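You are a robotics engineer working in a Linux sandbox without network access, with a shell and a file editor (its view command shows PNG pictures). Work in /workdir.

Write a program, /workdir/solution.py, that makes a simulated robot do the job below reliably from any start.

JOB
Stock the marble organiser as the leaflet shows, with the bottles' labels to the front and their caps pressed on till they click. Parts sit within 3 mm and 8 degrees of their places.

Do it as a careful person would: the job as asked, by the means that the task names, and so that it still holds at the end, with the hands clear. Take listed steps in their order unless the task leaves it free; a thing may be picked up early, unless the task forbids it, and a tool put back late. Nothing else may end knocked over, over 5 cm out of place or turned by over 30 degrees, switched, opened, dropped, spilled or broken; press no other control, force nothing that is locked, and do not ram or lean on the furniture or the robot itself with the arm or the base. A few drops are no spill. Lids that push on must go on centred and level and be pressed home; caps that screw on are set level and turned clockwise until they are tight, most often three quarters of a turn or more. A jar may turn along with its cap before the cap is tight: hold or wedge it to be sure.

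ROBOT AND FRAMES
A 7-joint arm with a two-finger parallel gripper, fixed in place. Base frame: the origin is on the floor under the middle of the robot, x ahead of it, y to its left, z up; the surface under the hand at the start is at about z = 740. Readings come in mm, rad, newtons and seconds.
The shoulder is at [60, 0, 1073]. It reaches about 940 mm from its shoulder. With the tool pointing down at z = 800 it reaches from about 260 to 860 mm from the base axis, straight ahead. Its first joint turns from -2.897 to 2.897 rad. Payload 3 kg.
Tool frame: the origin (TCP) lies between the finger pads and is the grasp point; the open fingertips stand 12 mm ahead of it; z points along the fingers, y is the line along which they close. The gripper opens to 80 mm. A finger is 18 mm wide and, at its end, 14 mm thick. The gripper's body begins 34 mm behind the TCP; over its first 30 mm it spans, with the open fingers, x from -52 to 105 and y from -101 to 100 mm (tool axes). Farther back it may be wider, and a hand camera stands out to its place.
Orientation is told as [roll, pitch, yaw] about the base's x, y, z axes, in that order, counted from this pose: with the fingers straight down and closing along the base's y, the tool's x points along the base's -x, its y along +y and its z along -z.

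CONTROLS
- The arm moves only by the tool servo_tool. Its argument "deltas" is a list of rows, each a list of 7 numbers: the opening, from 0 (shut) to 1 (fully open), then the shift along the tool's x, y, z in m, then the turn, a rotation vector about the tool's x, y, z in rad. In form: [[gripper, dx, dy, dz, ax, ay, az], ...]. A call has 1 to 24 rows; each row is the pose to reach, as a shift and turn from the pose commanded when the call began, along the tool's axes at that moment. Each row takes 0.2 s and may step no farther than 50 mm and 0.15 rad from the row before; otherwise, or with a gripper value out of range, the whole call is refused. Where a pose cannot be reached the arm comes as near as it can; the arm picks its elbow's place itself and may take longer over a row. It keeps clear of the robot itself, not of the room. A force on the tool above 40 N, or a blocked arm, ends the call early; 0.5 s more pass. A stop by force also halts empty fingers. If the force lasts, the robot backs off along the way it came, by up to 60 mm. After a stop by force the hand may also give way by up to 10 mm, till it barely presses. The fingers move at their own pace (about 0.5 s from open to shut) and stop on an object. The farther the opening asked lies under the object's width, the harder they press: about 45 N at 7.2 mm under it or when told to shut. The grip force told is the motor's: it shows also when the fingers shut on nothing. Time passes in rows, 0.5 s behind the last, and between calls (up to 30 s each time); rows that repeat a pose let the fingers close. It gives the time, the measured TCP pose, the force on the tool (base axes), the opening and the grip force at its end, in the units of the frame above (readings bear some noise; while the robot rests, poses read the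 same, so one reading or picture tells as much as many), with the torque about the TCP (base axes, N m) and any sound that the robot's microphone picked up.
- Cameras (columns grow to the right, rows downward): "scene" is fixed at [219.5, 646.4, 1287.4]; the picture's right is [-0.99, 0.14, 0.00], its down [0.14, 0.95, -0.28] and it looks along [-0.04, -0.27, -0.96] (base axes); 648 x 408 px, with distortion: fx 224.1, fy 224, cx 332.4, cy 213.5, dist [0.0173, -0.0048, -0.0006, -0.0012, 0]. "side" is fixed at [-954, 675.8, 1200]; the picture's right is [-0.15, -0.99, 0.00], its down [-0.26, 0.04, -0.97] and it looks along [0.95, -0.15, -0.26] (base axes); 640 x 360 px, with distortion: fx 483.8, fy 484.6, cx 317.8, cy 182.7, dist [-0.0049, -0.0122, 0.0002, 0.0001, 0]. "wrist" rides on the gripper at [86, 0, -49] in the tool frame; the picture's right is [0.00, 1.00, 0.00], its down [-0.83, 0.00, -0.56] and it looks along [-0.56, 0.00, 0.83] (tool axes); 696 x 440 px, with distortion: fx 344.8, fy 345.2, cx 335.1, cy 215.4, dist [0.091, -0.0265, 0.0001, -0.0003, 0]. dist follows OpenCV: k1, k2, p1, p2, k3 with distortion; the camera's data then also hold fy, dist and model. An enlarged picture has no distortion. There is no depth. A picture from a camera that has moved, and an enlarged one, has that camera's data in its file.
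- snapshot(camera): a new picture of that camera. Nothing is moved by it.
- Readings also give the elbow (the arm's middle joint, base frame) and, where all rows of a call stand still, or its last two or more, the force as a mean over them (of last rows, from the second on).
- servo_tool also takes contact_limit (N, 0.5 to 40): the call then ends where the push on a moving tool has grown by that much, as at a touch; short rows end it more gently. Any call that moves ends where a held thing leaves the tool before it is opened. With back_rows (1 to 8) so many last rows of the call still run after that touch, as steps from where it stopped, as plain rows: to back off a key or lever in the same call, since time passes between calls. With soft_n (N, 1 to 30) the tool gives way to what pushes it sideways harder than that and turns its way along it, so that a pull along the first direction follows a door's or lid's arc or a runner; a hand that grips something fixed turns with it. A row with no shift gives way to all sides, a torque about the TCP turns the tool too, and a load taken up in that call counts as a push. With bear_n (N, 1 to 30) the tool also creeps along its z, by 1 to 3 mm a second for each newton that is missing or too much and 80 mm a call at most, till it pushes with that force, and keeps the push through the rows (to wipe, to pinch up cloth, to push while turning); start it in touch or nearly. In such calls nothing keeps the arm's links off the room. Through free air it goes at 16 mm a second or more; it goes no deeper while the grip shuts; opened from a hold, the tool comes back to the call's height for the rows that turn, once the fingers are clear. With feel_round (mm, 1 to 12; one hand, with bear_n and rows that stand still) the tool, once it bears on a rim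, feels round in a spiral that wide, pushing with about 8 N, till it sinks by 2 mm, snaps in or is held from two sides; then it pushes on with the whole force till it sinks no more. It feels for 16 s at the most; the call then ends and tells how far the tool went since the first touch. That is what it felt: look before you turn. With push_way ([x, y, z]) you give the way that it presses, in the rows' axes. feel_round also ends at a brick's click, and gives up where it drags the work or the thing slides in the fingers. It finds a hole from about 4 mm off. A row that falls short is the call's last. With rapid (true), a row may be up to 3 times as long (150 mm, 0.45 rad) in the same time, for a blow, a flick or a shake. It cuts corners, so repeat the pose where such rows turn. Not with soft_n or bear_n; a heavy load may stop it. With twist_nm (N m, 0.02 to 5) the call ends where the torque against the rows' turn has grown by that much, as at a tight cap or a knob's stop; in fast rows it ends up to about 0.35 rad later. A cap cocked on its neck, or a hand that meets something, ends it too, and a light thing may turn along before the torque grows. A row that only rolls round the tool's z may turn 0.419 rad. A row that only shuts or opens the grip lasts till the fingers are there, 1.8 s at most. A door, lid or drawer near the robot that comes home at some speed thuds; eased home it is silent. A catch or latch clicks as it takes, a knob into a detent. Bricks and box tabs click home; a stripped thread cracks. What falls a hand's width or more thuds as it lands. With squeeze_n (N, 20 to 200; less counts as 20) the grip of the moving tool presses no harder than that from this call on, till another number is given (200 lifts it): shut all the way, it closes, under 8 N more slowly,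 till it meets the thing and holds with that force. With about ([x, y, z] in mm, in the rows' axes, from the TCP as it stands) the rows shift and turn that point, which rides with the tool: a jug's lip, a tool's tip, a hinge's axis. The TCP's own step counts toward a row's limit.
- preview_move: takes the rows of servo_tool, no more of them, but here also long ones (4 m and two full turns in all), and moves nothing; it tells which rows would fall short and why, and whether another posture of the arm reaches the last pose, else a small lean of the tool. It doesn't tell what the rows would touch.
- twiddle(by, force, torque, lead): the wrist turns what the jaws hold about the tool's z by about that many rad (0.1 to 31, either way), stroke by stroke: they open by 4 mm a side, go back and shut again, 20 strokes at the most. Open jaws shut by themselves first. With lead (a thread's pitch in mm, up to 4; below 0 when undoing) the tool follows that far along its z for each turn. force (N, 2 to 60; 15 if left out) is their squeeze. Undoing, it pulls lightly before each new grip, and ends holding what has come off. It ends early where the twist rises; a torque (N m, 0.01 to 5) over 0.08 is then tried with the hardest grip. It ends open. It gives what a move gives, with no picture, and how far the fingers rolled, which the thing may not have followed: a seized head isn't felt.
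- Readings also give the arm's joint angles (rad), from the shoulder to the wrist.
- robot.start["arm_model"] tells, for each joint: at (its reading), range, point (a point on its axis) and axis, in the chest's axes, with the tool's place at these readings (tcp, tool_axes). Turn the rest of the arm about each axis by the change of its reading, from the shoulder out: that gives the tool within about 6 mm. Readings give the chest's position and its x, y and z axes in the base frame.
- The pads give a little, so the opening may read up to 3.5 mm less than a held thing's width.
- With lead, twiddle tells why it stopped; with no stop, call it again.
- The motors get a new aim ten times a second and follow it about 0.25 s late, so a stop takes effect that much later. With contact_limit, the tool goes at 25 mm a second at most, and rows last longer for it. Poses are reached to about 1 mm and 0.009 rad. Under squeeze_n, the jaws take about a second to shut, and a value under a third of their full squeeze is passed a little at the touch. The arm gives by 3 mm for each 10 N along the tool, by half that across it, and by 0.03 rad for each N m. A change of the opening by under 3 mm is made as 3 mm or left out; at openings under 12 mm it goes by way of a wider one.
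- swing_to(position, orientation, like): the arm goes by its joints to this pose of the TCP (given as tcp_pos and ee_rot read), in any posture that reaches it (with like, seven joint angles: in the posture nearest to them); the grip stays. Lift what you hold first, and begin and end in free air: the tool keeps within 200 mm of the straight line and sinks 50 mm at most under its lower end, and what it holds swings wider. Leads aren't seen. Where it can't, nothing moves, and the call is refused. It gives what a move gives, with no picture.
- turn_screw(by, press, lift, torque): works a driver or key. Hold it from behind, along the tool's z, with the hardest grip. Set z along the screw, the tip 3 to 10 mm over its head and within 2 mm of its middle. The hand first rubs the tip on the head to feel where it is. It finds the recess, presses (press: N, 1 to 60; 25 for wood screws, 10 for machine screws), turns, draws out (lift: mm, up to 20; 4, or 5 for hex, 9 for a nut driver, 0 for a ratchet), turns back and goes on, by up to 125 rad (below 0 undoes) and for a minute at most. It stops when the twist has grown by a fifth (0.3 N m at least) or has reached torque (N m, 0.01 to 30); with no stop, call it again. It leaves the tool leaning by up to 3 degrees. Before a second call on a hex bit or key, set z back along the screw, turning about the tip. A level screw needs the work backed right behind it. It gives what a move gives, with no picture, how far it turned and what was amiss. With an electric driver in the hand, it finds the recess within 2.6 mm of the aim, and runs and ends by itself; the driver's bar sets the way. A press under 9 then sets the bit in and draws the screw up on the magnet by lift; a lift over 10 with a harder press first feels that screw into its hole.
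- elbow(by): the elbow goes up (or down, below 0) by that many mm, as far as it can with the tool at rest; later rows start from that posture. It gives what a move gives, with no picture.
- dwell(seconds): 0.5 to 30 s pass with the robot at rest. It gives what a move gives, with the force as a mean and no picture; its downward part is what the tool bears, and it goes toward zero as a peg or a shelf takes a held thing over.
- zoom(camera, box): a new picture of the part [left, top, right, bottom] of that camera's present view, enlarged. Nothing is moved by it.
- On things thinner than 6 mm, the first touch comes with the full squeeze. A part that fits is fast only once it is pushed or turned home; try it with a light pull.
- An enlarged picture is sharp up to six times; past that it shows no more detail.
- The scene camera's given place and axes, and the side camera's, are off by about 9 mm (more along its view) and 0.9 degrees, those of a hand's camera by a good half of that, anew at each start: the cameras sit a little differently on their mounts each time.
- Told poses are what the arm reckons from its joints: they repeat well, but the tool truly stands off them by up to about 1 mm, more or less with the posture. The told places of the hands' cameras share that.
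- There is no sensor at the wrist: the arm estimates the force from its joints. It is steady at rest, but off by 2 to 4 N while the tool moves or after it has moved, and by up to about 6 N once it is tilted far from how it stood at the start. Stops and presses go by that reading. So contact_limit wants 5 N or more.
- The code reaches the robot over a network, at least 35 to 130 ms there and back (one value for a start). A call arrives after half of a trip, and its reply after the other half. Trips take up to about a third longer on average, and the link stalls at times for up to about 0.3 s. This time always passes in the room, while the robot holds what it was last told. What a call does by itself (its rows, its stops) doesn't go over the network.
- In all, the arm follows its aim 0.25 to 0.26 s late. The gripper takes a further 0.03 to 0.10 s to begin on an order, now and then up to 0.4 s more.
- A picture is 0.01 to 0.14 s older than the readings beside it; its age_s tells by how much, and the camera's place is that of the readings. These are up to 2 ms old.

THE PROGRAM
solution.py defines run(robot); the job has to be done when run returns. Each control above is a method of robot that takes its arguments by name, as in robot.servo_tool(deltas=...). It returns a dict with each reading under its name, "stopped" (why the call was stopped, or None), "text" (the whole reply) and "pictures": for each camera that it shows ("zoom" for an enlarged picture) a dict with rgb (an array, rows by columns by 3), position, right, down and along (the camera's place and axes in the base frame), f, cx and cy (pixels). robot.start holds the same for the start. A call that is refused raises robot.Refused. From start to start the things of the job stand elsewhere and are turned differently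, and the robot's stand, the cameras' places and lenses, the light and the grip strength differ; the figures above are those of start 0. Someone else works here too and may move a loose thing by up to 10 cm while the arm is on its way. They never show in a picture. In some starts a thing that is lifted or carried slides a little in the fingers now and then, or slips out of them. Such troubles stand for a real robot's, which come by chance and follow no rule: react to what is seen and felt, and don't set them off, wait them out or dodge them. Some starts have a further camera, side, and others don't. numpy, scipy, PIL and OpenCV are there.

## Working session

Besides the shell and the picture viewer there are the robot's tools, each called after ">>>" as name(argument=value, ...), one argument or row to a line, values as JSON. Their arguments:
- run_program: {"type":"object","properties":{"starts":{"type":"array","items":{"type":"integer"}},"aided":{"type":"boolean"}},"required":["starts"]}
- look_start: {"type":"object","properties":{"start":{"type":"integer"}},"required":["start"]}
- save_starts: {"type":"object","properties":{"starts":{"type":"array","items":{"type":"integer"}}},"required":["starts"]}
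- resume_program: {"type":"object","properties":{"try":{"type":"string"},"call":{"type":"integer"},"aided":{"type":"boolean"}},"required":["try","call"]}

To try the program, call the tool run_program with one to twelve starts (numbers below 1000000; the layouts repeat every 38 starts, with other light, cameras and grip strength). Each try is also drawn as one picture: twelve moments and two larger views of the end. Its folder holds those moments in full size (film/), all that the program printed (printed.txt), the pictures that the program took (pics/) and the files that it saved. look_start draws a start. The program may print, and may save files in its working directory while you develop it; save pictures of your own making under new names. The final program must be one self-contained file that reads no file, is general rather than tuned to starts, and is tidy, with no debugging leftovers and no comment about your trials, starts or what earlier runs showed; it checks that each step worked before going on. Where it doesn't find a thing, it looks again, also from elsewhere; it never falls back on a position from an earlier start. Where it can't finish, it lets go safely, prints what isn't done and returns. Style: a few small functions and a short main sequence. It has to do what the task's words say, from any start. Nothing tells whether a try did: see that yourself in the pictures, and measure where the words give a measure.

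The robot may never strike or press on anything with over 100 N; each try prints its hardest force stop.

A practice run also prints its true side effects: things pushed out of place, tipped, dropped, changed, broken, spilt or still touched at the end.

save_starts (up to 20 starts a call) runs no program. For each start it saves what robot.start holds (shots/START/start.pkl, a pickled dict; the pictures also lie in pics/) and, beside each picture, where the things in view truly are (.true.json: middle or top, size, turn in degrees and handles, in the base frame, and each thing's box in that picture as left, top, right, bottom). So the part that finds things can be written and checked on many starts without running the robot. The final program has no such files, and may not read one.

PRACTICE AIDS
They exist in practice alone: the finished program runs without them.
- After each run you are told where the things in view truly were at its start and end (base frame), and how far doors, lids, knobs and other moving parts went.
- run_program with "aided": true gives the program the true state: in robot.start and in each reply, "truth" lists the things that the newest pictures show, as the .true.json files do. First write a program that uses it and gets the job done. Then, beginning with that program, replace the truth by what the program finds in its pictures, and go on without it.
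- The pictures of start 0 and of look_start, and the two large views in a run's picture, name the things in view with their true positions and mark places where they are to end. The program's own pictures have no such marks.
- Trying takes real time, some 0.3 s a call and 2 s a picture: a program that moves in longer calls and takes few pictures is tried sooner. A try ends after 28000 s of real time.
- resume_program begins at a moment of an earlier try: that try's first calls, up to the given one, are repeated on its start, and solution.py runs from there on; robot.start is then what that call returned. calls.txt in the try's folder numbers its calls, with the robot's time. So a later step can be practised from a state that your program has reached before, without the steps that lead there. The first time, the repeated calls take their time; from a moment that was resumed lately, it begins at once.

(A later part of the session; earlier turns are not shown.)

```bash
cd /workdir; ls; wc -l src/*.py; cat src/a_head.py src/b_data.py src/c_geom.py
```

```text
col1.py
col2.py
dev.py
geo.py
hand.py
lib0.py
mont.py
org0.py
org1.pkl
org1.py
org2.pkl
org2.py
pics
runs
shots
solution.py
src
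start0
t1.py
t2.py
t3.py
t4.py
t5.py
t6.py
t7.py
t8.py
tile.py
truth.py
v
   13 src/a_head.py
   94 src/b_data.py
   58 src/c_geom.py
  293 src/d_see.py
  138 src/e_kin.py
   82 src/f_plan.py
   56 src/g_arm.py
  305 src/h_job.py
 1039 total
"""Stocks the marble organiser: finds each part with the wrist camera, sets it in its recess, checks it.

Lengths are in mm and angles in rad. Poses are 4 x 4 matrices in the base frame. The organiser's frame
lies on the table under its middle, with x to the right and y to the back as seen from its front.
"""
from dataclasses import dataclass, replace
from itertools import islice, product

import cv2
import numpy as np
from scipy.ndimage import gaussian_filter1d, uniform_filter1d
from scipy.spatial.transform import Rotation



# ---------------------------------------------------------------- the things

TABLE = 740.0
SLAB, FLOOR = 16.0, 6.0

# Ranges of hue (degrees), saturation and brightness, the last two as logarithms against the table's grey.
COLOURS = {
    'green': (95, 135, 0.22, 9, -9, 9), 'yellow': (67, 90, 0.40, 9, -9, 9), 'wood': (47, 67, 0.28, 0.9, -9, 9),
    'orange': (15, 47, 0.48, 9, -9, 9), 'brown': (12, 44, 0.13, 0.48, -9, 0.1), 'pink': (-25, 8, 0.23, 9, -9, 9),
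    'purple': (-90, -40, 0.14, 9, -9, 9), 'navy': (-140, -110, 0.11, 9, -9, 0), 'blue': (-168, -140, 0.25, 9, -9, 9),
    'teal': (160, 192, 0.19, 9, -9, 9), 'black': (0, 360, 0, 0.12, -9, -0.45),
    'smoke': (135, 210, 0.045, 0.19, -0.9, 0.1), 'white': (30, 90, 0.05, 0.28, -0.25, 9)}


def drum(width, low, high, top_width=None):
    """A round block: its lower and its upper ring of corners."""
    angles = np.linspace(0, 2 * np.pi, 32, endpoint=False)
    return np.array([np.c_[np.cos(angles) * w / 2, np.sin(angles) * w / 2, 0 * angles + z]
                     for w, z in ((width, low), (top_width or width, high))])


def box(length, width, low, high, x=0.0, y=0.0):
    corners = np.array([[1, -1], [1, 1], [-1, 1], [-1, -1]]) * [length / 2, width / 2] + [x, y]
    return np.array([np.c_[corners, [z] * 4] for z in (low, high)])


@dataclass(eq=False)
class Thing:
    """Convex blocks from the bottom up, in a frame at the middle of the foot; a printed front faces -y."""
    name: str
    colour: str
    blocks: list
    grip: tuple = ()        # width between the fingers, then heights of the grasp point, the best first
    place: tuple = ()       # of the foot, in the frame of the host
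    host: 'Thing' = None
    lean: float = 0.0       # towards the front as it is set in, to keep the hand off the bottles
    pose: np.ndarray = None

    @property
    def round(self):
        return self.blocks[0].shape[1] > 4

    @property
    def corners(self):
        return np.vstack([block.reshape(-1, 3) for block in self.blocks])

    @property
    def top(self):
        return apply(self.pose, self.corners)[:, 2].max()

    @property
    def closure(self):
        return self.host is not None and self.host.host is not None

    @property
    def goal(self):
        return self.host.pose @ shift(*self.place)


def stock_list(organiser):
    """The parts in the leaflet's order."""
    def part(name, colour, blocks, grip, x, y, lean=0.0):
        return Thing(name, colour, blocks, grip, (x, y, FLOOR), organiser, lean)

    bottle = [drum(28, 0, 51), drum(28, 51, 55, 15), drum(13.5, 55, 67)]
    bottles = [part(name + ' bottle', colour, bottle, (28, 42, 48), x, 72) for name, colour, x in (
        ('shampoo', 'green', -140), ('conditioner', 'blue', -92), ('bath gel', 'yellow', -44), ('lotion', 'pink', 4))]
    caps = [Thing('cap', 'black', [drum(22, 0, 15.2)], (21, 15, 18), (0, 0, 58), host) for host in bottles]
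    glasses = [part('glass', 'smoke', [drum(54, 0, 77.5)], (54, 64, 72), x, 66) for x in (62, 132)]
    flats = [part('dental kit', 'black', [box(150, 20, 0, 34)], (20, 30, 36), -76, 16, 0.12),
             part('comb', 'purple', [box(150, 14, 0, 40)], (14, 34, 41), -76, -26, 0.07),
             part('shower cap', 'brown', [box(52, 18, 0, 52)], (18, 40, 48), -122, -70),
             part('sewing kit', 'teal', [box(64, 18, 0, 44)], (18, 34, 42), -38, -70),
             part('card', 'white', [box(64, 3, 0, 56)], (3, 46, 52), 98, 4)]
    jars = [part('cotton pad jar', 'navy', [drum(50, 0, 43.3)], (50, 32, 40), 54, -56),
            part('bath salts jar', 'orange', [drum(42, 0, 53.3)], (42, 40, 48), 130, -60)]
    lids = [Thing('bamboo lid', 'wood', [drum(50, 7, 10), drum(15, 10, 23.5)], (15, 25, 28), (0, 0, 38), jars[0]),
            Thing('cork', 'wood', [drum(41, 8, 19.7)], (41, 22, 25), (0, 0, 46), jars[1])]
    return bottles + caps + glasses + flats + jars + lids


def furnish():
    """The organiser, the leaflet, the card's stand and the parts, all still without a pose."""
    organiser = Thing('organiser', 'white', [box(344, 212, SLAB, SLAB)])
    parts = stock_list(organiser)
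    for part in parts:
        if not part.closure:
            length, width = np.ptp(part.corners, axis=0)[:2] + 2.4
            rim = drum(width, SLAB, SLAB) if part.round else box(length, width, SLAB, SLAB)
            organiser.blocks.append(rim + [*part.place[:2], 0])
    leaflet = Thing('leaflet', 'white', [np.array([box(405, 170, 3, 3, y=85)[0], box(405, 4, 275, 275, y=168)[0]])])
    return organiser, leaflet, Thing('stand', 'wood', [box(85, 31, 0, 14)]), parts


# ---------------------------------------------------------------- poses

DOWN = np.diag([-1.0, 1, -1, 1])
inv, norm = np.linalg.inv, np.linalg.norm


def shift(x=0.0, y=0.0, z=0.0):
    pose = np.eye(4)
    pose[:3, 3] = x, y, z
    return pose


def turn(x=0.0, y=0.0, z=0.0):
    pose = np.eye(4)
    pose[:3, :3] = cv2.Rodrigues(np.array([x, y, z], float))[0]
    return pose


def nudge(step):
    """Pose from three shifts and a rotation vector."""
    return shift(*step[:3]) @ turn(*step[3:])


def standing(x, y, z=0.0, yaw=0.0):
    return shift(x, y, z) @ turn(z=yaw)


def apply(pose, points):
    """Points moved by a pose, or by each of a stack of poses."""
    moved = np.asarray(points, float) @ np.swapaxes(pose[..., :3, :3], -1, -2)
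    return moved + (pose[:3, 3] if pose.ndim == 2 else pose[:, None, :3, 3])


def rotvec(pose):
    return Rotation.from_matrix(pose[..., :3, :3]).as_rotvec()


def yaw_of(pose):
    return np.arctan2(pose[1, 0] - pose[0, 1], pose[0, 0] + pose[1, 1])


def tilt_of(pose):
    return np.arccos(np.clip(pose[..., 2, 2], -1, 1))


def wrap(angle, middle=0.0):
    return (angle - middle + np.pi) % (2 * np.pi) - np.pi + middle


def unit(vectors):
    return vectors / (norm(vectors, axis=-1, keepdims=True) + 1e-9)


def apart(a, b):
    """Level distance between two poses."""
    return norm(a[:2, 3] - b[:2, 3])
```

```bash
cd /workdir; cat src/d_see.py
```

```text
# ---------------------------------------------------------------- pictures

def sample(image, pixels, how=cv2.INTER_LINEAR):
    """Values of an image at a two-dimensional array of pixel places; zero outside it."""
    return cv2.remap(image, pixels.astype(np.float32), None, how)


class View:
    """A picture with the place of its camera and the things of the hand that show in it."""

    def __init__(self, picture, fingers=(), mount=np.eye(4)):
        self.told = shift(*picture['position'])
        self.told[:3, :3] = Rotation.from_matrix(np.c_[picture['right'], picture['down'], picture['along']]).as_matrix()
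        self.pose = self.told @ mount
        self.focal, self.middle = [picture['f'], picture.get('fy', picture['f'])], [picture['cx'], picture['cy']]
        self.lens = picture.get('dist', [0] * 5)
        self.image = np.float32(picture['rgb'] / 255) ** 2.2
        self.free = np.zeros(self.image.shape[:2], np.uint8)
        self.free[2:-2, 2:-2] = 1
        for block in fingers:
            self.paint(self.free, block, 0)

    def project(self, points):
        local = (points - self.pose[:3, 3]) @ self.pose[:3, :3]
        flat = local[..., :2] / np.maximum(local[..., 2:], 1)
        x, y = np.clip(flat[..., 0], -1.3, 1.3), np.clip(flat[..., 1], -1, 1)
        r2, (k1, k2, p1, p2) = x * x + y * y, self.lens[:4]
        radial = r2 * (k1 + k2 * r2) + 2 * (p1 * y + p2 * x)
        return (flat + np.stack([x * radial + p2 * r2, y * radial + p1 * r2], -1)) * self.focal + self.middle

    def paint(self, mask, corners, value):
        corners = corners.reshape(-1, 3)
        if ((corners - self.pose[:3, 3]) @ self.pose[:3, 2]).max() > 1:
            hull = cv2.convexHull(np.int32(np.clip(self.project(corners), -30000, 30000).round()))
            cv2.fillConvexPoly(mask, hull, value)

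    def takes_in(self, thing):
        at = self.project(apply(thing.pose, thing.corners))
        return (at.max(0) > 0).all() and (at.min(0) < self.free.shape[::-1]).all()

    def name_colours(self, grey):
        """Gives each pixel the number of its colour in COLOURS, counted from 1."""
        r, g, b = np.moveaxis(np.log(cv2.blur(self.image, (3, 3)) / grey + 0.02) / 2.2, 2, 0)
        hue, strength, light = np.degrees(np.arctan2(g - b, r - g)), np.hypot(r - g, g - b), (r + g + b) / 3
        self.colours = np.zeros_like(self.free)
        for number, (h0, h1, s0, s1, l0, l1) in enumerate(COLOURS.values(), 1):
            within = ((hue - h0) % 360 <= h1 - h0) & (s0 <= strength) & (strength < s1) & (l0 < light) & (light < l1)
            self.colours[within] = number

    def shows(self, colour):
        return np.uint8(self.colours == 1 + list(COLOURS).index(colour))

    def covered(self, things):
        mask = np.zeros_like(self.free)
        for thing in things:
            for block in thing.blocks if thing.pose is not None else ():
                self.paint(mask, apply(thing.pose, block), 1)
        return mask

    def open_to(self, thing, others):
        """Mask of the picture where nothing is known to stand in front of a thing."""
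        return self.free & ~self.covered(o for o in others if o is not thing and hides(o, thing, self.pose))


def hides(other, thing, camera):
    if other.pose is None or other.name == 'organiser':
        return False
    if thing.name == 'organiser' or other.pose[2, 3] > thing.pose[2, 3] + 25:
        return True
    return apart(other.pose, camera) < apart(thing.pose, camera) and thing.pose[2, 3] < other.pose[2, 3] + 25


def block_edges(block, eye, step):
    """Points along the edges of a convex block that show from eye, and the edges' directions."""
    low, high = block
    after = np.roll(block, -1, 1)
    facing = (np.cross(after[0] - low, high - low) * (eye - low)).sum(1) > 0
    top, side = facing | (eye[2] > high[0, 2]), facing != np.roll(facing, 1)
    starts, ends = np.r_[high[top], low[facing], low[side]], np.r_[after[1][top], after[0][facing], high[side]]
    counts = np.ceil(norm(ends - starts, axis=1) / step).astype(int)
    edge = np.repeat(np.arange(len(counts)), counts)
    share = (np.arange(len(edge)) - (np.cumsum(counts) - counts)[edge] + 0.5) / counts[edge]
    return starts[edge] + share[:, None] * (ends - starts)[edge], unit(ends - starts)[edge]


def outline(view, thing, others):
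    """The edge points of a thing (in its own frame) that a view shows, and their normals in the picture."""
    mask, eye, found = view.open_to(thing, others), apply(inv(thing.pose), view.pose[:3, 3]), []
    for block in thing.blocks[::-1]:
        points, ways = block_edges(block, eye, max(2.5, thing.blocks[0][0, 0, 0] / 30))
        at = view.project(apply(thing.pose, points))
        normals = unit(view.project(apply(thing.pose, points + 0.1 * ways)) - at)[:, ::-1] * [1, -1]
        across = at[:, None] + normals[:, None] * np.array([-3, 0, 3])[:, None]
        keep = sample(mask, across, cv2.INTER_NEAREST).all(1)
        if 3 < thing.pose[2, 3] - TABLE < SLAB - 2:
            keep &= apply(thing.pose, points)[:, 2] > TABLE + SLAB + 1
        found.append((points[keep], normals[keep]))
        view.paint(mask, apply(thing.pose, block), 0)
    return [np.vstack(column) for column in zip(*found)]


def contrast(view, at, normals, offsets):
    """How sharply the colour changes at these offsets along each normal."""
    line = at[:, None] + np.r_[offsets[:2] - 1, offsets, offsets[-2:] + 1][:, None] * normals[:, None]
    colours = sum(sample(view.image, line + k * normals[:, None, ::-1] * [1, -1]) for k in (-1, 0, 1)) / 3
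    level = uniform_filter1d(colours.mean(2, keepdims=True), 31, axis=1)[:, 2:-2]
    change = 110 * (colours[:, 4:] - colours[:, :-4]) / np.sqrt(level + 0.005)
    return np.sqrt((change ** 2).mean(2) + 3 * change.var(2))


def edge_pixels(sights, pose, mount_step):
    """Where the edge points fall for this pose of their thing and this step of the camera on its mount."""
    return np.vstack([view.project(apply(view.pose @ inv(view.pose @ nudge(mount_step)) @ pose, points))
                      for view, points, _ in sights])


def search_step(strength, slopes, spread):
    """The step within about this spread that lays the most edge points on strong edges."""
    rows, middle = np.arange(len(slopes)), strength.shape[1] // 2
    best, random = np.zeros(len(spread)), np.random.default_rng(0)
    for scale in (1, 0.35, 0.12):
        steps = best + np.r_[[0 * best], random.uniform(-scale, scale, (1500, len(spread)))] * spread
        near = gaussian_filter1d(strength / (strength + 15), max(1, scale * middle / 10), axis=1)
        hits = np.clip(2 * steps @ slopes.T + middle + 0.5, 0, 2 * middle).astype(int)
        best = steps[near[rows, hits].sum(1).argmax()]
    return best


def settle_step(strength, slopes, spread, offsets):
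    """The small step that pulls the edge points onto the edges next to them."""
    rows, step = np.arange(len(slopes)), np.zeros(len(spread))
    before, after = np.roll(strength, 1, 1), np.roll(strength, -1, 1)
    peaks = np.where((strength > before) & (strength >= after), strength ** 2 / (strength ** 2 + 200), 0)
    peaks[:, [0, -1]] = 0
    peaks *= strength / (strength.max(1, keepdims=True) + 1e-3)
    places = offsets + 0.25 * (after - before) / np.maximum(2 * strength - before - after, 1e-3)
    for width in np.geomspace(offsets[-1] * 0.7, 0.8, 8):
        pull = peaks / (1 + ((places - (slopes @ step)[:, None]) / width) ** 2) ** 2
        nearest = pull.argmax(1)
        weighted = slopes.T * pull[rows, nearest]
        step = np.linalg.solve(weighted @ slopes + np.diag(4 / spread ** 2), weighted @ places[rows, nearest])
    return step


def align(thing, views, others, spread, widths=(0, 4, 3), pivot=None):
    """Moves a thing so that its edges lie on those in the views; returns the share of them that do.

    spread tells how far it may be off along and about the axes of pivot (else its own); six more terms
    free the camera on its mount. widths tells how many pixels far each pass looks; 0 searches the spread.
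    """
    spread = np.r_[spread, np.zeros(12 - len(spread))]
    terms, pivot = np.flatnonzero(spread), thing.pose if pivot is None else pivot

    def moved(step):
        return pivot @ nudge(step[:6]) @ inv(pivot) @ thing.pose

    for width in widths:
        sights = [(view, *outline(view, thing, others)) for view in views if view.takes_in(thing)]
        sights = [sight for sight in sights if len(sight[1]) > 8]
        if not sights:
            return 0.0
        at, normals = edge_pixels(sights, thing.pose, np.zeros(6)), np.vstack([sight[2] for sight in sights])
        slopes = np.array([((edge_pixels(sights, moved(step), step[6:]) - at) * normals).sum(1) * 1e4
                           for step in np.eye(12)[terms] * 1e-4]).T
        far = width or int(np.clip(np.percentile(abs(slopes) @ spread[terms], 80), 4, 70))
        offsets = np.arange(-far, far + 0.1, 0.5)
        strength = np.vstack([contrast(view, view.project(apply(thing.pose, points)), normal, offsets)
                              for view, points, normal in sights])
        step = np.zeros(12)
        step[terms] = (settle_step(strength, slopes, spread[terms], offsets) if width
                       else search_step(strength, slopes, spread[terms]))
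        thing.pose = moved(step)
        for view in views:
            view.pose = view.pose @ nudge(step[6:])
    peak = strength[:, abs(offsets) <= 1].max(1)
    return np.sum((peak > 6) & (peak > 0.9 * strength.max(1))) / (len(peak) + 10)


def colour_share(thing, views, others):
    """The share of a thing's visible face that has its colour, and how many pixels of it are visible."""
    hits = total = 0
    for view in views:
        mask = view.covered([thing]) & view.open_to(thing, others)
        hits, total = hits + np.count_nonzero(mask & view.shows(thing.colour)), total + np.count_nonzero(mask)
    return hits / (total + 1), total


LABEL = np.radians(130)


def label_turn(bottle, views, others):
    """The turn about its axis that brings a bottle's -y to the middle of its label."""
    angles = np.radians(np.arange(-180, 180, 2))
    normals = np.c_[np.sin(angles), -np.cos(angles), 0 * angles]
    points = apply(bottle.pose, 14 * normals[:, None] + np.outer(np.arange(22, 42, 2), [0, 0, 1]))
    paper, weight = np.zeros((2, len(angles)))
    for view in views:
        sight, pixels = view.pose[:3, 3] - points, view.project(points)
        facing = (unit(sight) * (normals @ bottle.pose[:3, :3].T)[:, None]).sum(2) - 0.15
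        worth = sample(view.open_to(bottle, others), pixels) * facing.clip(0) * (300 / norm(sight, axis=2)) ** 2
        paper += (worth * (1 - 2 * sample(np.float32(view.shows(bottle.colour)), pixels))).sum(1)
        weight += worth.sum(1)
    fit = np.clip((LABEL / 2 - abs(wrap(angles - angles[:, None]))) / 0.25, -1, 1) @ (paper / (weight + 1))
    return angles[fit.argmax()]


# ---------------------------------------------------------------- finding things

CELL = 3.0
GRID = np.dstack(np.meshgrid(np.arange(-700, 700, CELL), np.arange(-215, 520, CELL), 0.0))


def table_grey(views, frame):
    spots = apply(frame, GRID[10:170:6, 50:-50:6])
    return np.median(np.vstack([sample(v.image, v.project(spots))[sample(v.free, v.project(spots)) > 0]
                                for v in views]), axis=0)


def organiser_guess(view, organiser):
    """The best match in a view for the slab with its dark recesses: its score and its pose."""
    step = 4.0
    plane = np.dstack(np.meshgrid(np.arange(-300, 1100, step), np.arange(-1000, 1000, step), TABLE + SLAB))
    grey = sample(np.sqrt(view.image.mean(2)) * view.free, view.project(plane))
    matches = []
    for yaw in np.radians(np.arange(-180, 180, 3)):
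        window, pattern = np.zeros((2, 111, 111), np.float32)
        for image, block, value in [(window, box(368, 236, 0, 0), 1), (pattern, organiser.blocks[0], 1),
                                    *((pattern, rim, 0) for rim in organiser.blocks[1:])]:
            cv2.fillConvexPoly(image, np.int32((apply(turn(z=yaw), block[0])[:, :2] / step + 55).round()), value)
        n = window.sum()
        pattern = (pattern - pattern.sum() / n) * window
        variance = cv2.filter2D(grey ** 2, -1, window) - cv2.filter2D(grey, -1, window) ** 2 / n
        score = cv2.filter2D(grey, -1, pattern) / np.sqrt((pattern ** 2).sum() * (variance.clip(0) + n * 4e-4))
        matches.append((score.max(), standing(*plane.reshape(-1, 3)[score.argmax(), :2], TABLE, yaw)))
    return max(matches, key=lambda match: match[0])


def colour_map(thing, heights, views, others, frame):
    """For each cell of GRID: how well the views agree that the space over it has the thing's colour."""
    votes, voters = np.zeros((2, len(heights), *GRID.shape[:2]), np.float32)
    for view in views:
        unexplained = view.free & ~view.covered(o for o in others if o is not thing and o.grip)
        marks = cv2.merge([view.shows(thing.colour) & unexplained, unexplained])
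        for k, height in enumerate(heights):
            pixels = view.project(apply(frame, GRID[::4, ::4] + [1.5 * CELL, 1.5 * CELL, height]))
            pixels = cv2.resize(np.float32(pixels), None, fx=4, fy=4)[:GRID.shape[0], :GRID.shape[1]]
            seen = sample(marks, pixels, cv2.INTER_NEAREST)
            votes[k] += seen[..., 0]
            voters[k] += seen[..., 1]
    return ((votes / (voters + 0.7)) ** 2).mean(0)


def footprint_kernel(corners):
    """A kernel that rewards colour within a footprint and punishes it in a band around."""
    half = int(abs(corners).max() / CELL) + 5
    inside = np.zeros((2 * half + 1,) * 2, np.uint8)
    cv2.fillConvexPoly(inside, cv2.convexHull(np.int32((corners / CELL + half).round())), 1)
    band = cv2.dilate(inside, np.ones((9, 9))) - cv2.dilate(inside, np.ones((3, 3)))
    return np.float32(inside / inside.sum() - 0.7 * band / band.sum())


def candidates(thing, views, others, frame):
    """Likely poses of a thing on the table, by its colour and footprint, the likeliest first."""
    body, turns = thing.blocks[0], np.radians([0] if thing.round else np.arange(0, 180, 6))
    if thing.name == 'leaflet':
        body, turns = box(405, 60, 5, 40, y=45), np.radians(np.arange(-40, 41, 4))
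    heights = np.interp([0.2, 0.5, 0.8], [0, 1], [body[..., 2].min(), body[..., 2].max()])
    agreement = colour_map(thing, heights, views, others, frame)
    scores = np.array([cv2.filter2D(agreement, -1, footprint_kernel(apply(turn(z=yaw), body.reshape(-1, 3))[:, :2]))
                       for yaw in turns])
    for other in others:
        if other is not thing and other.pose is not None and (thing.name, other.name) != ('card', 'stand'):
            cells = apply(inv(other.pose) @ frame, GRID)
            scores[:, ((cells > other.corners.min(0) - 4) & (cells < other.corners.max(0) + 4))[..., :2].all(2)] = -1
    while scores.max() > 0.06:
        k, row, column = np.unravel_index(scores.argmax(), scores.shape)
        yield frame @ standing(*GRID[row, column, :2], 4 * (thing.name == 'card'), turns[k])
        scores[:, norm(GRID - GRID[row, column], axis=2) < 25] = -1


def spot(thing, views, others, frame):
    """Sets a thing's pose to the candidate that fits the views best, or to None if none fits."""
    best, best_pose, far = 0.45, None, 25 if thing.name == 'leaflet' else 6
    for thing.pose in islice(candidates(thing, views, others, frame), 6):
        support = align(thing, views, others, [far, far, 0, 0, 0, 0 if thing.round else 0.12], (0, 0, 4, 3))
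        if support > best and colour_share(thing, views, others)[0] > 0.2:
            best, best_pose = support, thing.pose
        if best > 0.7:
            break
    thing.pose = best_pose
    return best
```

```bash
cd /workdir; cat src/e_kin.py src/f_plan.py
```

```text
# ---------------------------------------------------------------- the arm's geometry

SHOULDER = np.array([60.0, 0, 1073])
UPPER_ARM, FOREARM, WRIST = np.array([82.5, 0, 316]), np.array([-82.5, 0, 384]), np.array([-88, 0, 206.9])
LINKS = [(SHOULDER, 2), ((), 1), ((), 2), (UPPER_ARM, 1), (FOREARM, 2), ((), 1), (WRIST, 2)]
REACH = 716.0


def link_poses(joints):
    """The poses of the seven links for each of a stack of postures; the last link's is the tool's."""
    poses = [np.eye(4)]
    for (offset, axis), angles in zip(LINKS, joints.T):
        link = np.tile(shift(*offset), (len(angles), 1, 1))
        link[:, :3, :3] = Rotation.from_rotvec(np.outer(angles, np.eye(3)[axis])).as_matrix()
        poses.append(poses[-1] @ link)
    return np.array(poses[1:])


def flat_posture(poses):
    """Joint angles, as if the arm lay in one upright plane, and the wrist's place from the shoulder."""
    a, b, along = norm(UPPER_ARM), norm(FOREARM), poses[:, :3, 2]
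    flange = poses[:, :3, 3] - WRIST[2] * along - SHOULDER
    across = unit(np.cross(flange, along))
    wrist = flange + WRIST[0] * np.cross(along, across)
    d = norm(wrist, axis=1)
    lean = -np.arccos(np.clip((a * a + d * d - b * b) / (2 * a * d), -1, 1)) - np.arcsin(UPPER_ARM[0] / a)
    bend = np.arccos(np.clip((d * d - a * a - b * b) / (2 * a * b), -1, 1))
    bend += np.arcsin(UPPER_ARM[0] / a) - np.arcsin(FOREARM[0] / b)
    pitch = np.arccos((wrist * along).sum(1) / d) - lean - bend
    spin = wrap(np.arctan2((across * poses[:, :3, 0]).sum(1), (across * poses[:, :3, 1]).sum(1)), -np.pi / 4)
    base = np.arctan2(wrist[:, 1], wrist[:, 0])
    return np.c_[base, lean + np.arccos(wrist[:, 2] / d), 0 * d, bend, 0 * d, pitch, spin], wrist


def posture(poses):
    """The joint angles next to the flat posture that reach each pose."""
    joints = flat_posture(poses)[0]
    for _ in range(12):
        links = link_poses(joints)
        axes = np.array([link[:, :3, axis] for link, (_, axis) in zip(links, LINKS)])
        slopes = np.dstack([np.cross(axes, links[-1, :, :3, 3] - links[:, :, :3, 3]) / 300, axes]).transpose(1, 2, 0)
        miss = np.c_[(poses - links[-1])[:, :3, 3] / 300, rotvec(poses @ inv(links[-1]))]
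        joints += np.clip((np.linalg.pinv(slopes, 0.01) @ miss[..., None])[..., 0], -0.25, 0.25)
    return joints


def in_reach(poses):
    joints, wrist = flat_posture(poses)
    d = norm(wrist, axis=1)
    return ((d < REACH) & (d > 225) & (norm(wrist[:, :2], axis=1) > 130) & (abs(joints[:, 0]) < 2.7)
            & (joints[:, 5] > -0.3) & (abs(joints[:, 6] + np.pi / 4) < 2.7))


# ---------------------------------------------------------------- clearance

def finger_blocks(opening, extra=0.0):
    return [box(18 + 2 * extra, width + 2 * extra, low, high + extra, y=side * (opening + width) / 2)
            for side in (-1, 1) for width, low, high in ((14.5, -8, 12), (20, -18, -8), (26, -34, -18))]


def skin(blocks, step=7.0):
    """Points spread over the faces of some blocks."""
    points = []
    for low, high in blocks:
        counts = np.ceil(norm(np.roll(low, -1, 0) - low, axis=1) / step).astype(int)
        low, high = (np.vstack([np.linspace(a, b, n, endpoint=False)
                                for a, b, n in zip(ring, np.roll(ring, -1, 0), counts)]) for ring in (low, high))
        points.append(np.linspace(low, high, 2 + int(norm(high[0] - low[0]) / step)).reshape(-1, 3))
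        points += [(ring + ring.mean(0)) / 2 for ring in (low, high)]
    return np.vstack(points)


HAND = np.r_[skin([box(40, 202, -46, -34), box(24, 40, -60, -44, x=-41), box(40, 30, -84, -46, x=91)]),
             skin([box(64, 202, -108, -60), box(76, 30, -90, -60, x=38), drum(180, -145, -108)], 20)]


def hand_points(opening):
    return np.r_[HAND, skin(finger_blocks(opening), 5)]


class Relief:
    """Height maps of some things, with the things widened by each of three margins."""
    CELL, MARGINS = 1.5, (2, 6, 14)

    def __init__(self, things):
        slices = []
        for thing in things:
            for block in thing.blocks if thing.pose is not None else ():
                rings = np.linspace(*apply(thing.pose, block), 20 if thing.name == 'leaflet' else 2)
                slices += [np.r_[pair] for pair in zip(rings, rings[1:])]
        heights = np.zeros((1600, 1600), np.float32)
        for corners in sorted(slices, key=lambda c: c[:, 2].max()):
            cv2.fillConvexPoly(heights, cv2.convexHull(self.cells(corners)), corners[:, 2].max())
        self.maps = [cv2.dilate(heights, cv2.getStructuringElement(cv2.MORPH_ELLIPSE, (2 * n + 1,) * 2))
                     for n in (round(margin / self.CELL) for margin in self.MARGINS)]

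    def cells(self, points):
        return np.int32(np.clip(points[..., :2] / self.CELL + [500.5, 800.5], 0, 1599))

    def room(self, poses, points):
        """For each margin and each tool pose: how far these points and the wrist stay above the things."""
        wrist = flat_posture(poses)[1][:, None] + SHOULDER + drum(170, -80, -80)[0]
        points = np.concatenate([apply(poses, points), wrist], 1)
        cells = self.cells(points)
        room = np.array([(points[..., 2] - level[cells[..., 1], cells[..., 0]]).min(1) for level in self.maps])
        return np.where(points[..., 2].min(1) > TABLE + 1.5, room, -99)


def raised(poses, by):
    return shift(z=by) @ poses


def hand_costs(poses, opening, relief):
    """What it costs to bring the hand straight down to each pose: more the tighter, infinite if it can't be."""
    costs = np.full(poses.shape[:-2], np.inf)
    poses, flat = poses.reshape(-1, 4, 4), costs.reshape(-1)
    for batch in np.array_split(np.flatnonzero(in_reach(poses) & in_reach(raised(poses, HOVER))), 6):
        if len(batch):
            room = relief.room(poses[batch], hand_points(opening))
            flat[batch] = (np.where(room[0] < 2, np.inf, 0) + 2 * np.clip(1 - room[1] / 6, 0, 1) + 0.6 * (room[2] < 12)
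                           + 0.05 * abs(flat_posture(poses[batch])[0][:, 6]))
    return costs


def route(start, end, points, relief, middle):
    """Poses between which the arm can swing with these points of the hand well clear of the things."""
    options = []
    for via, level in product(([], [middle]), range(760, 1150, 25)):
        stops = np.array([raised(pose, max(0, level - pose[2, 3])) for pose in [start, *via, end]])
        joints = posture(stops)
        path = link_poses(np.vstack([np.linspace(a, b, 60) for a, b in zip(joints, joints[1:])]))[-1]
        room = min(relief.room(path, points)[2].min(), apply(path, points)[..., 2].min() - TABLE)
        options.append((in_reach(stops).all(), min(room, 22), -len(options), stops))
        if options[-1][:2] == (True, 22):
            break
    return max(options)[-1]


# ---------------------------------------------------------------- choosing a grip

HOVER = 60.0


@dataclass
class Plan:
    grasp: np.ndarray       # the tool in the part's frame, as it takes the part
    opening: float
    hold: np.ndarray        # the same once the part has lined up with the fingers
    target: np.ndarray      # where the part goes: in the host's frame, or on the table if staged
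    staged: bool


def holds(part):
    """Tool poses on a part by heading and variant, and what each variant costs."""
    length = np.ptp(part.corners[:, 0])
    variants = [(pitch, grip, x) for pitch in np.radians(np.arange(-45, 46, 7.5)) for grip in enumerate(part.grip[1:])
                for x in ({0, 7 * np.sign(pitch) * (abs(pitch) > 0.5)} if part.round
                          else np.array([0, -0.22, 0.22, -0.44, 0.44]) * (length - 10))]
    poses = np.array([shift(x, 0, height) @ turn(y=pitch) @ DOWN for pitch, (_, height), x in variants])
    costs = np.array([4 * abs(pitch) + 8 * pitch ** 2 + rank + abs(x) / (2 if part.round else 20)
                      for pitch, (rank, _), x in variants])
    return np.array([turn(z=yaw) @ poses for yaw in np.radians(np.arange(0, 360, 15 if part.round else 180))]), costs


def pick_options(part, poses, around):
    """The cost of taking a part by each hold, with the grasp and opening to use; flat parts may be taken askew."""
    options, itself = [], Relief([part])
    for roll in np.radians([0] if part.round or part.name == 'card' else [0, -8, 8, -16, 16, -24, 24]):
        opening = min(80, part.grip[0] + 16 + 45 * abs(roll))
        grasps = shift(y=6 * roll, z=abs(roll) * part.grip[0] / 2) @ turn(x=roll) @ poses
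        costs = hand_costs(part.pose @ grasps, opening, around) + 3 * (roll != 0) + 15 * abs(roll)
        fine = np.isfinite(costs)
        if fine.any():
            costs[fine] += np.where(itself.room(part.pose @ grasps[fine], hand_points(opening))[0] < 1, np.inf, 0)
        options.append((costs, grasps, opening))
    return options


def seat(part):
    """The pose, in its host's frame, in which a part is let go."""
    return shift(*part.place) @ shift(z=7 + 25 * part.lean) @ turn(x=part.lean) @ shift(z=-7)


def free_spots(part, around, frame):
    """Places on the table with room all round, well within reach; the roomiest first."""
    spots = apply(frame, GRID[15:150:5, 60:-60:5].reshape(-1, 3))
    cells, radius = around.cells(spots), norm(spots[:, :2] - SHOULDER[:2], axis=1)
    room = cv2.distanceTransform(np.uint8(around.maps[0] == 0), cv2.DIST_L2, 5)[cells[:, 1], cells[:, 0]] * around.CELL
    room -= norm(part.corners[:, :2], axis=1).max()
    inside = apply(inv(frame), spots)[:, 1] + 205 - norm(part.corners[:, :2], axis=1).max() > 25
    score = np.where((room > 10) & inside & (radius > 370) & (radius < 730),
                     np.minimum(room, 70) - 0.04 * norm(spots - part.pose[:3, 3], axis=1), -np.inf)
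    while np.isfinite(score.max()):
        yield spots[score.argmax()]
        score[norm(spots - spots[score.argmax()], axis=1) < 70] = -np.inf


def choose(part, around, frame, stage=False):
    """The cheapest way to take a part and set it in its place, or else on the table for a better grip."""
    poses, costs = holds(part)
    picks = pick_options(part, poses, around)
    pick_costs = np.min([option[0] for option in picks], axis=0) + costs
    headings = np.arange(len(poses))
    ways = [(seat(part), False, 0.0)] * (not stage)
    ways += [(standing(*spot, yaw), True, 7.0) for spot in islice(free_spots(part, around, frame), 3)
             for yaw in ([0] if part.round else np.radians(np.arange(0, 180, 30))) if part.name != 'card']
    best, plan = np.inf, None
    for target, staged, extra in ways:
        if pick_costs.min() + extra >= best:
            break
        drop_costs = hand_costs((target if staged else part.host.pose @ target) @ poses, part.grip[0] + 7, around)
        for k in headings if staged or part.name.split()[-1] not in ('bottle', 'card') else [0]:
            total = pick_costs + np.roll(drop_costs, -k, 0) + extra + costs * (not staged)
            if total.min() < best:
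                best, at = total.min(), np.unravel_index(total.argmin(), total.shape)
                _, grasps, opening = min(picks, key=lambda option: option[0][at])
                plan = Plan(grasps[at], opening, poses[at], target @ turn(z=2 * np.pi * k / len(poses)), staged)
    return plan
```

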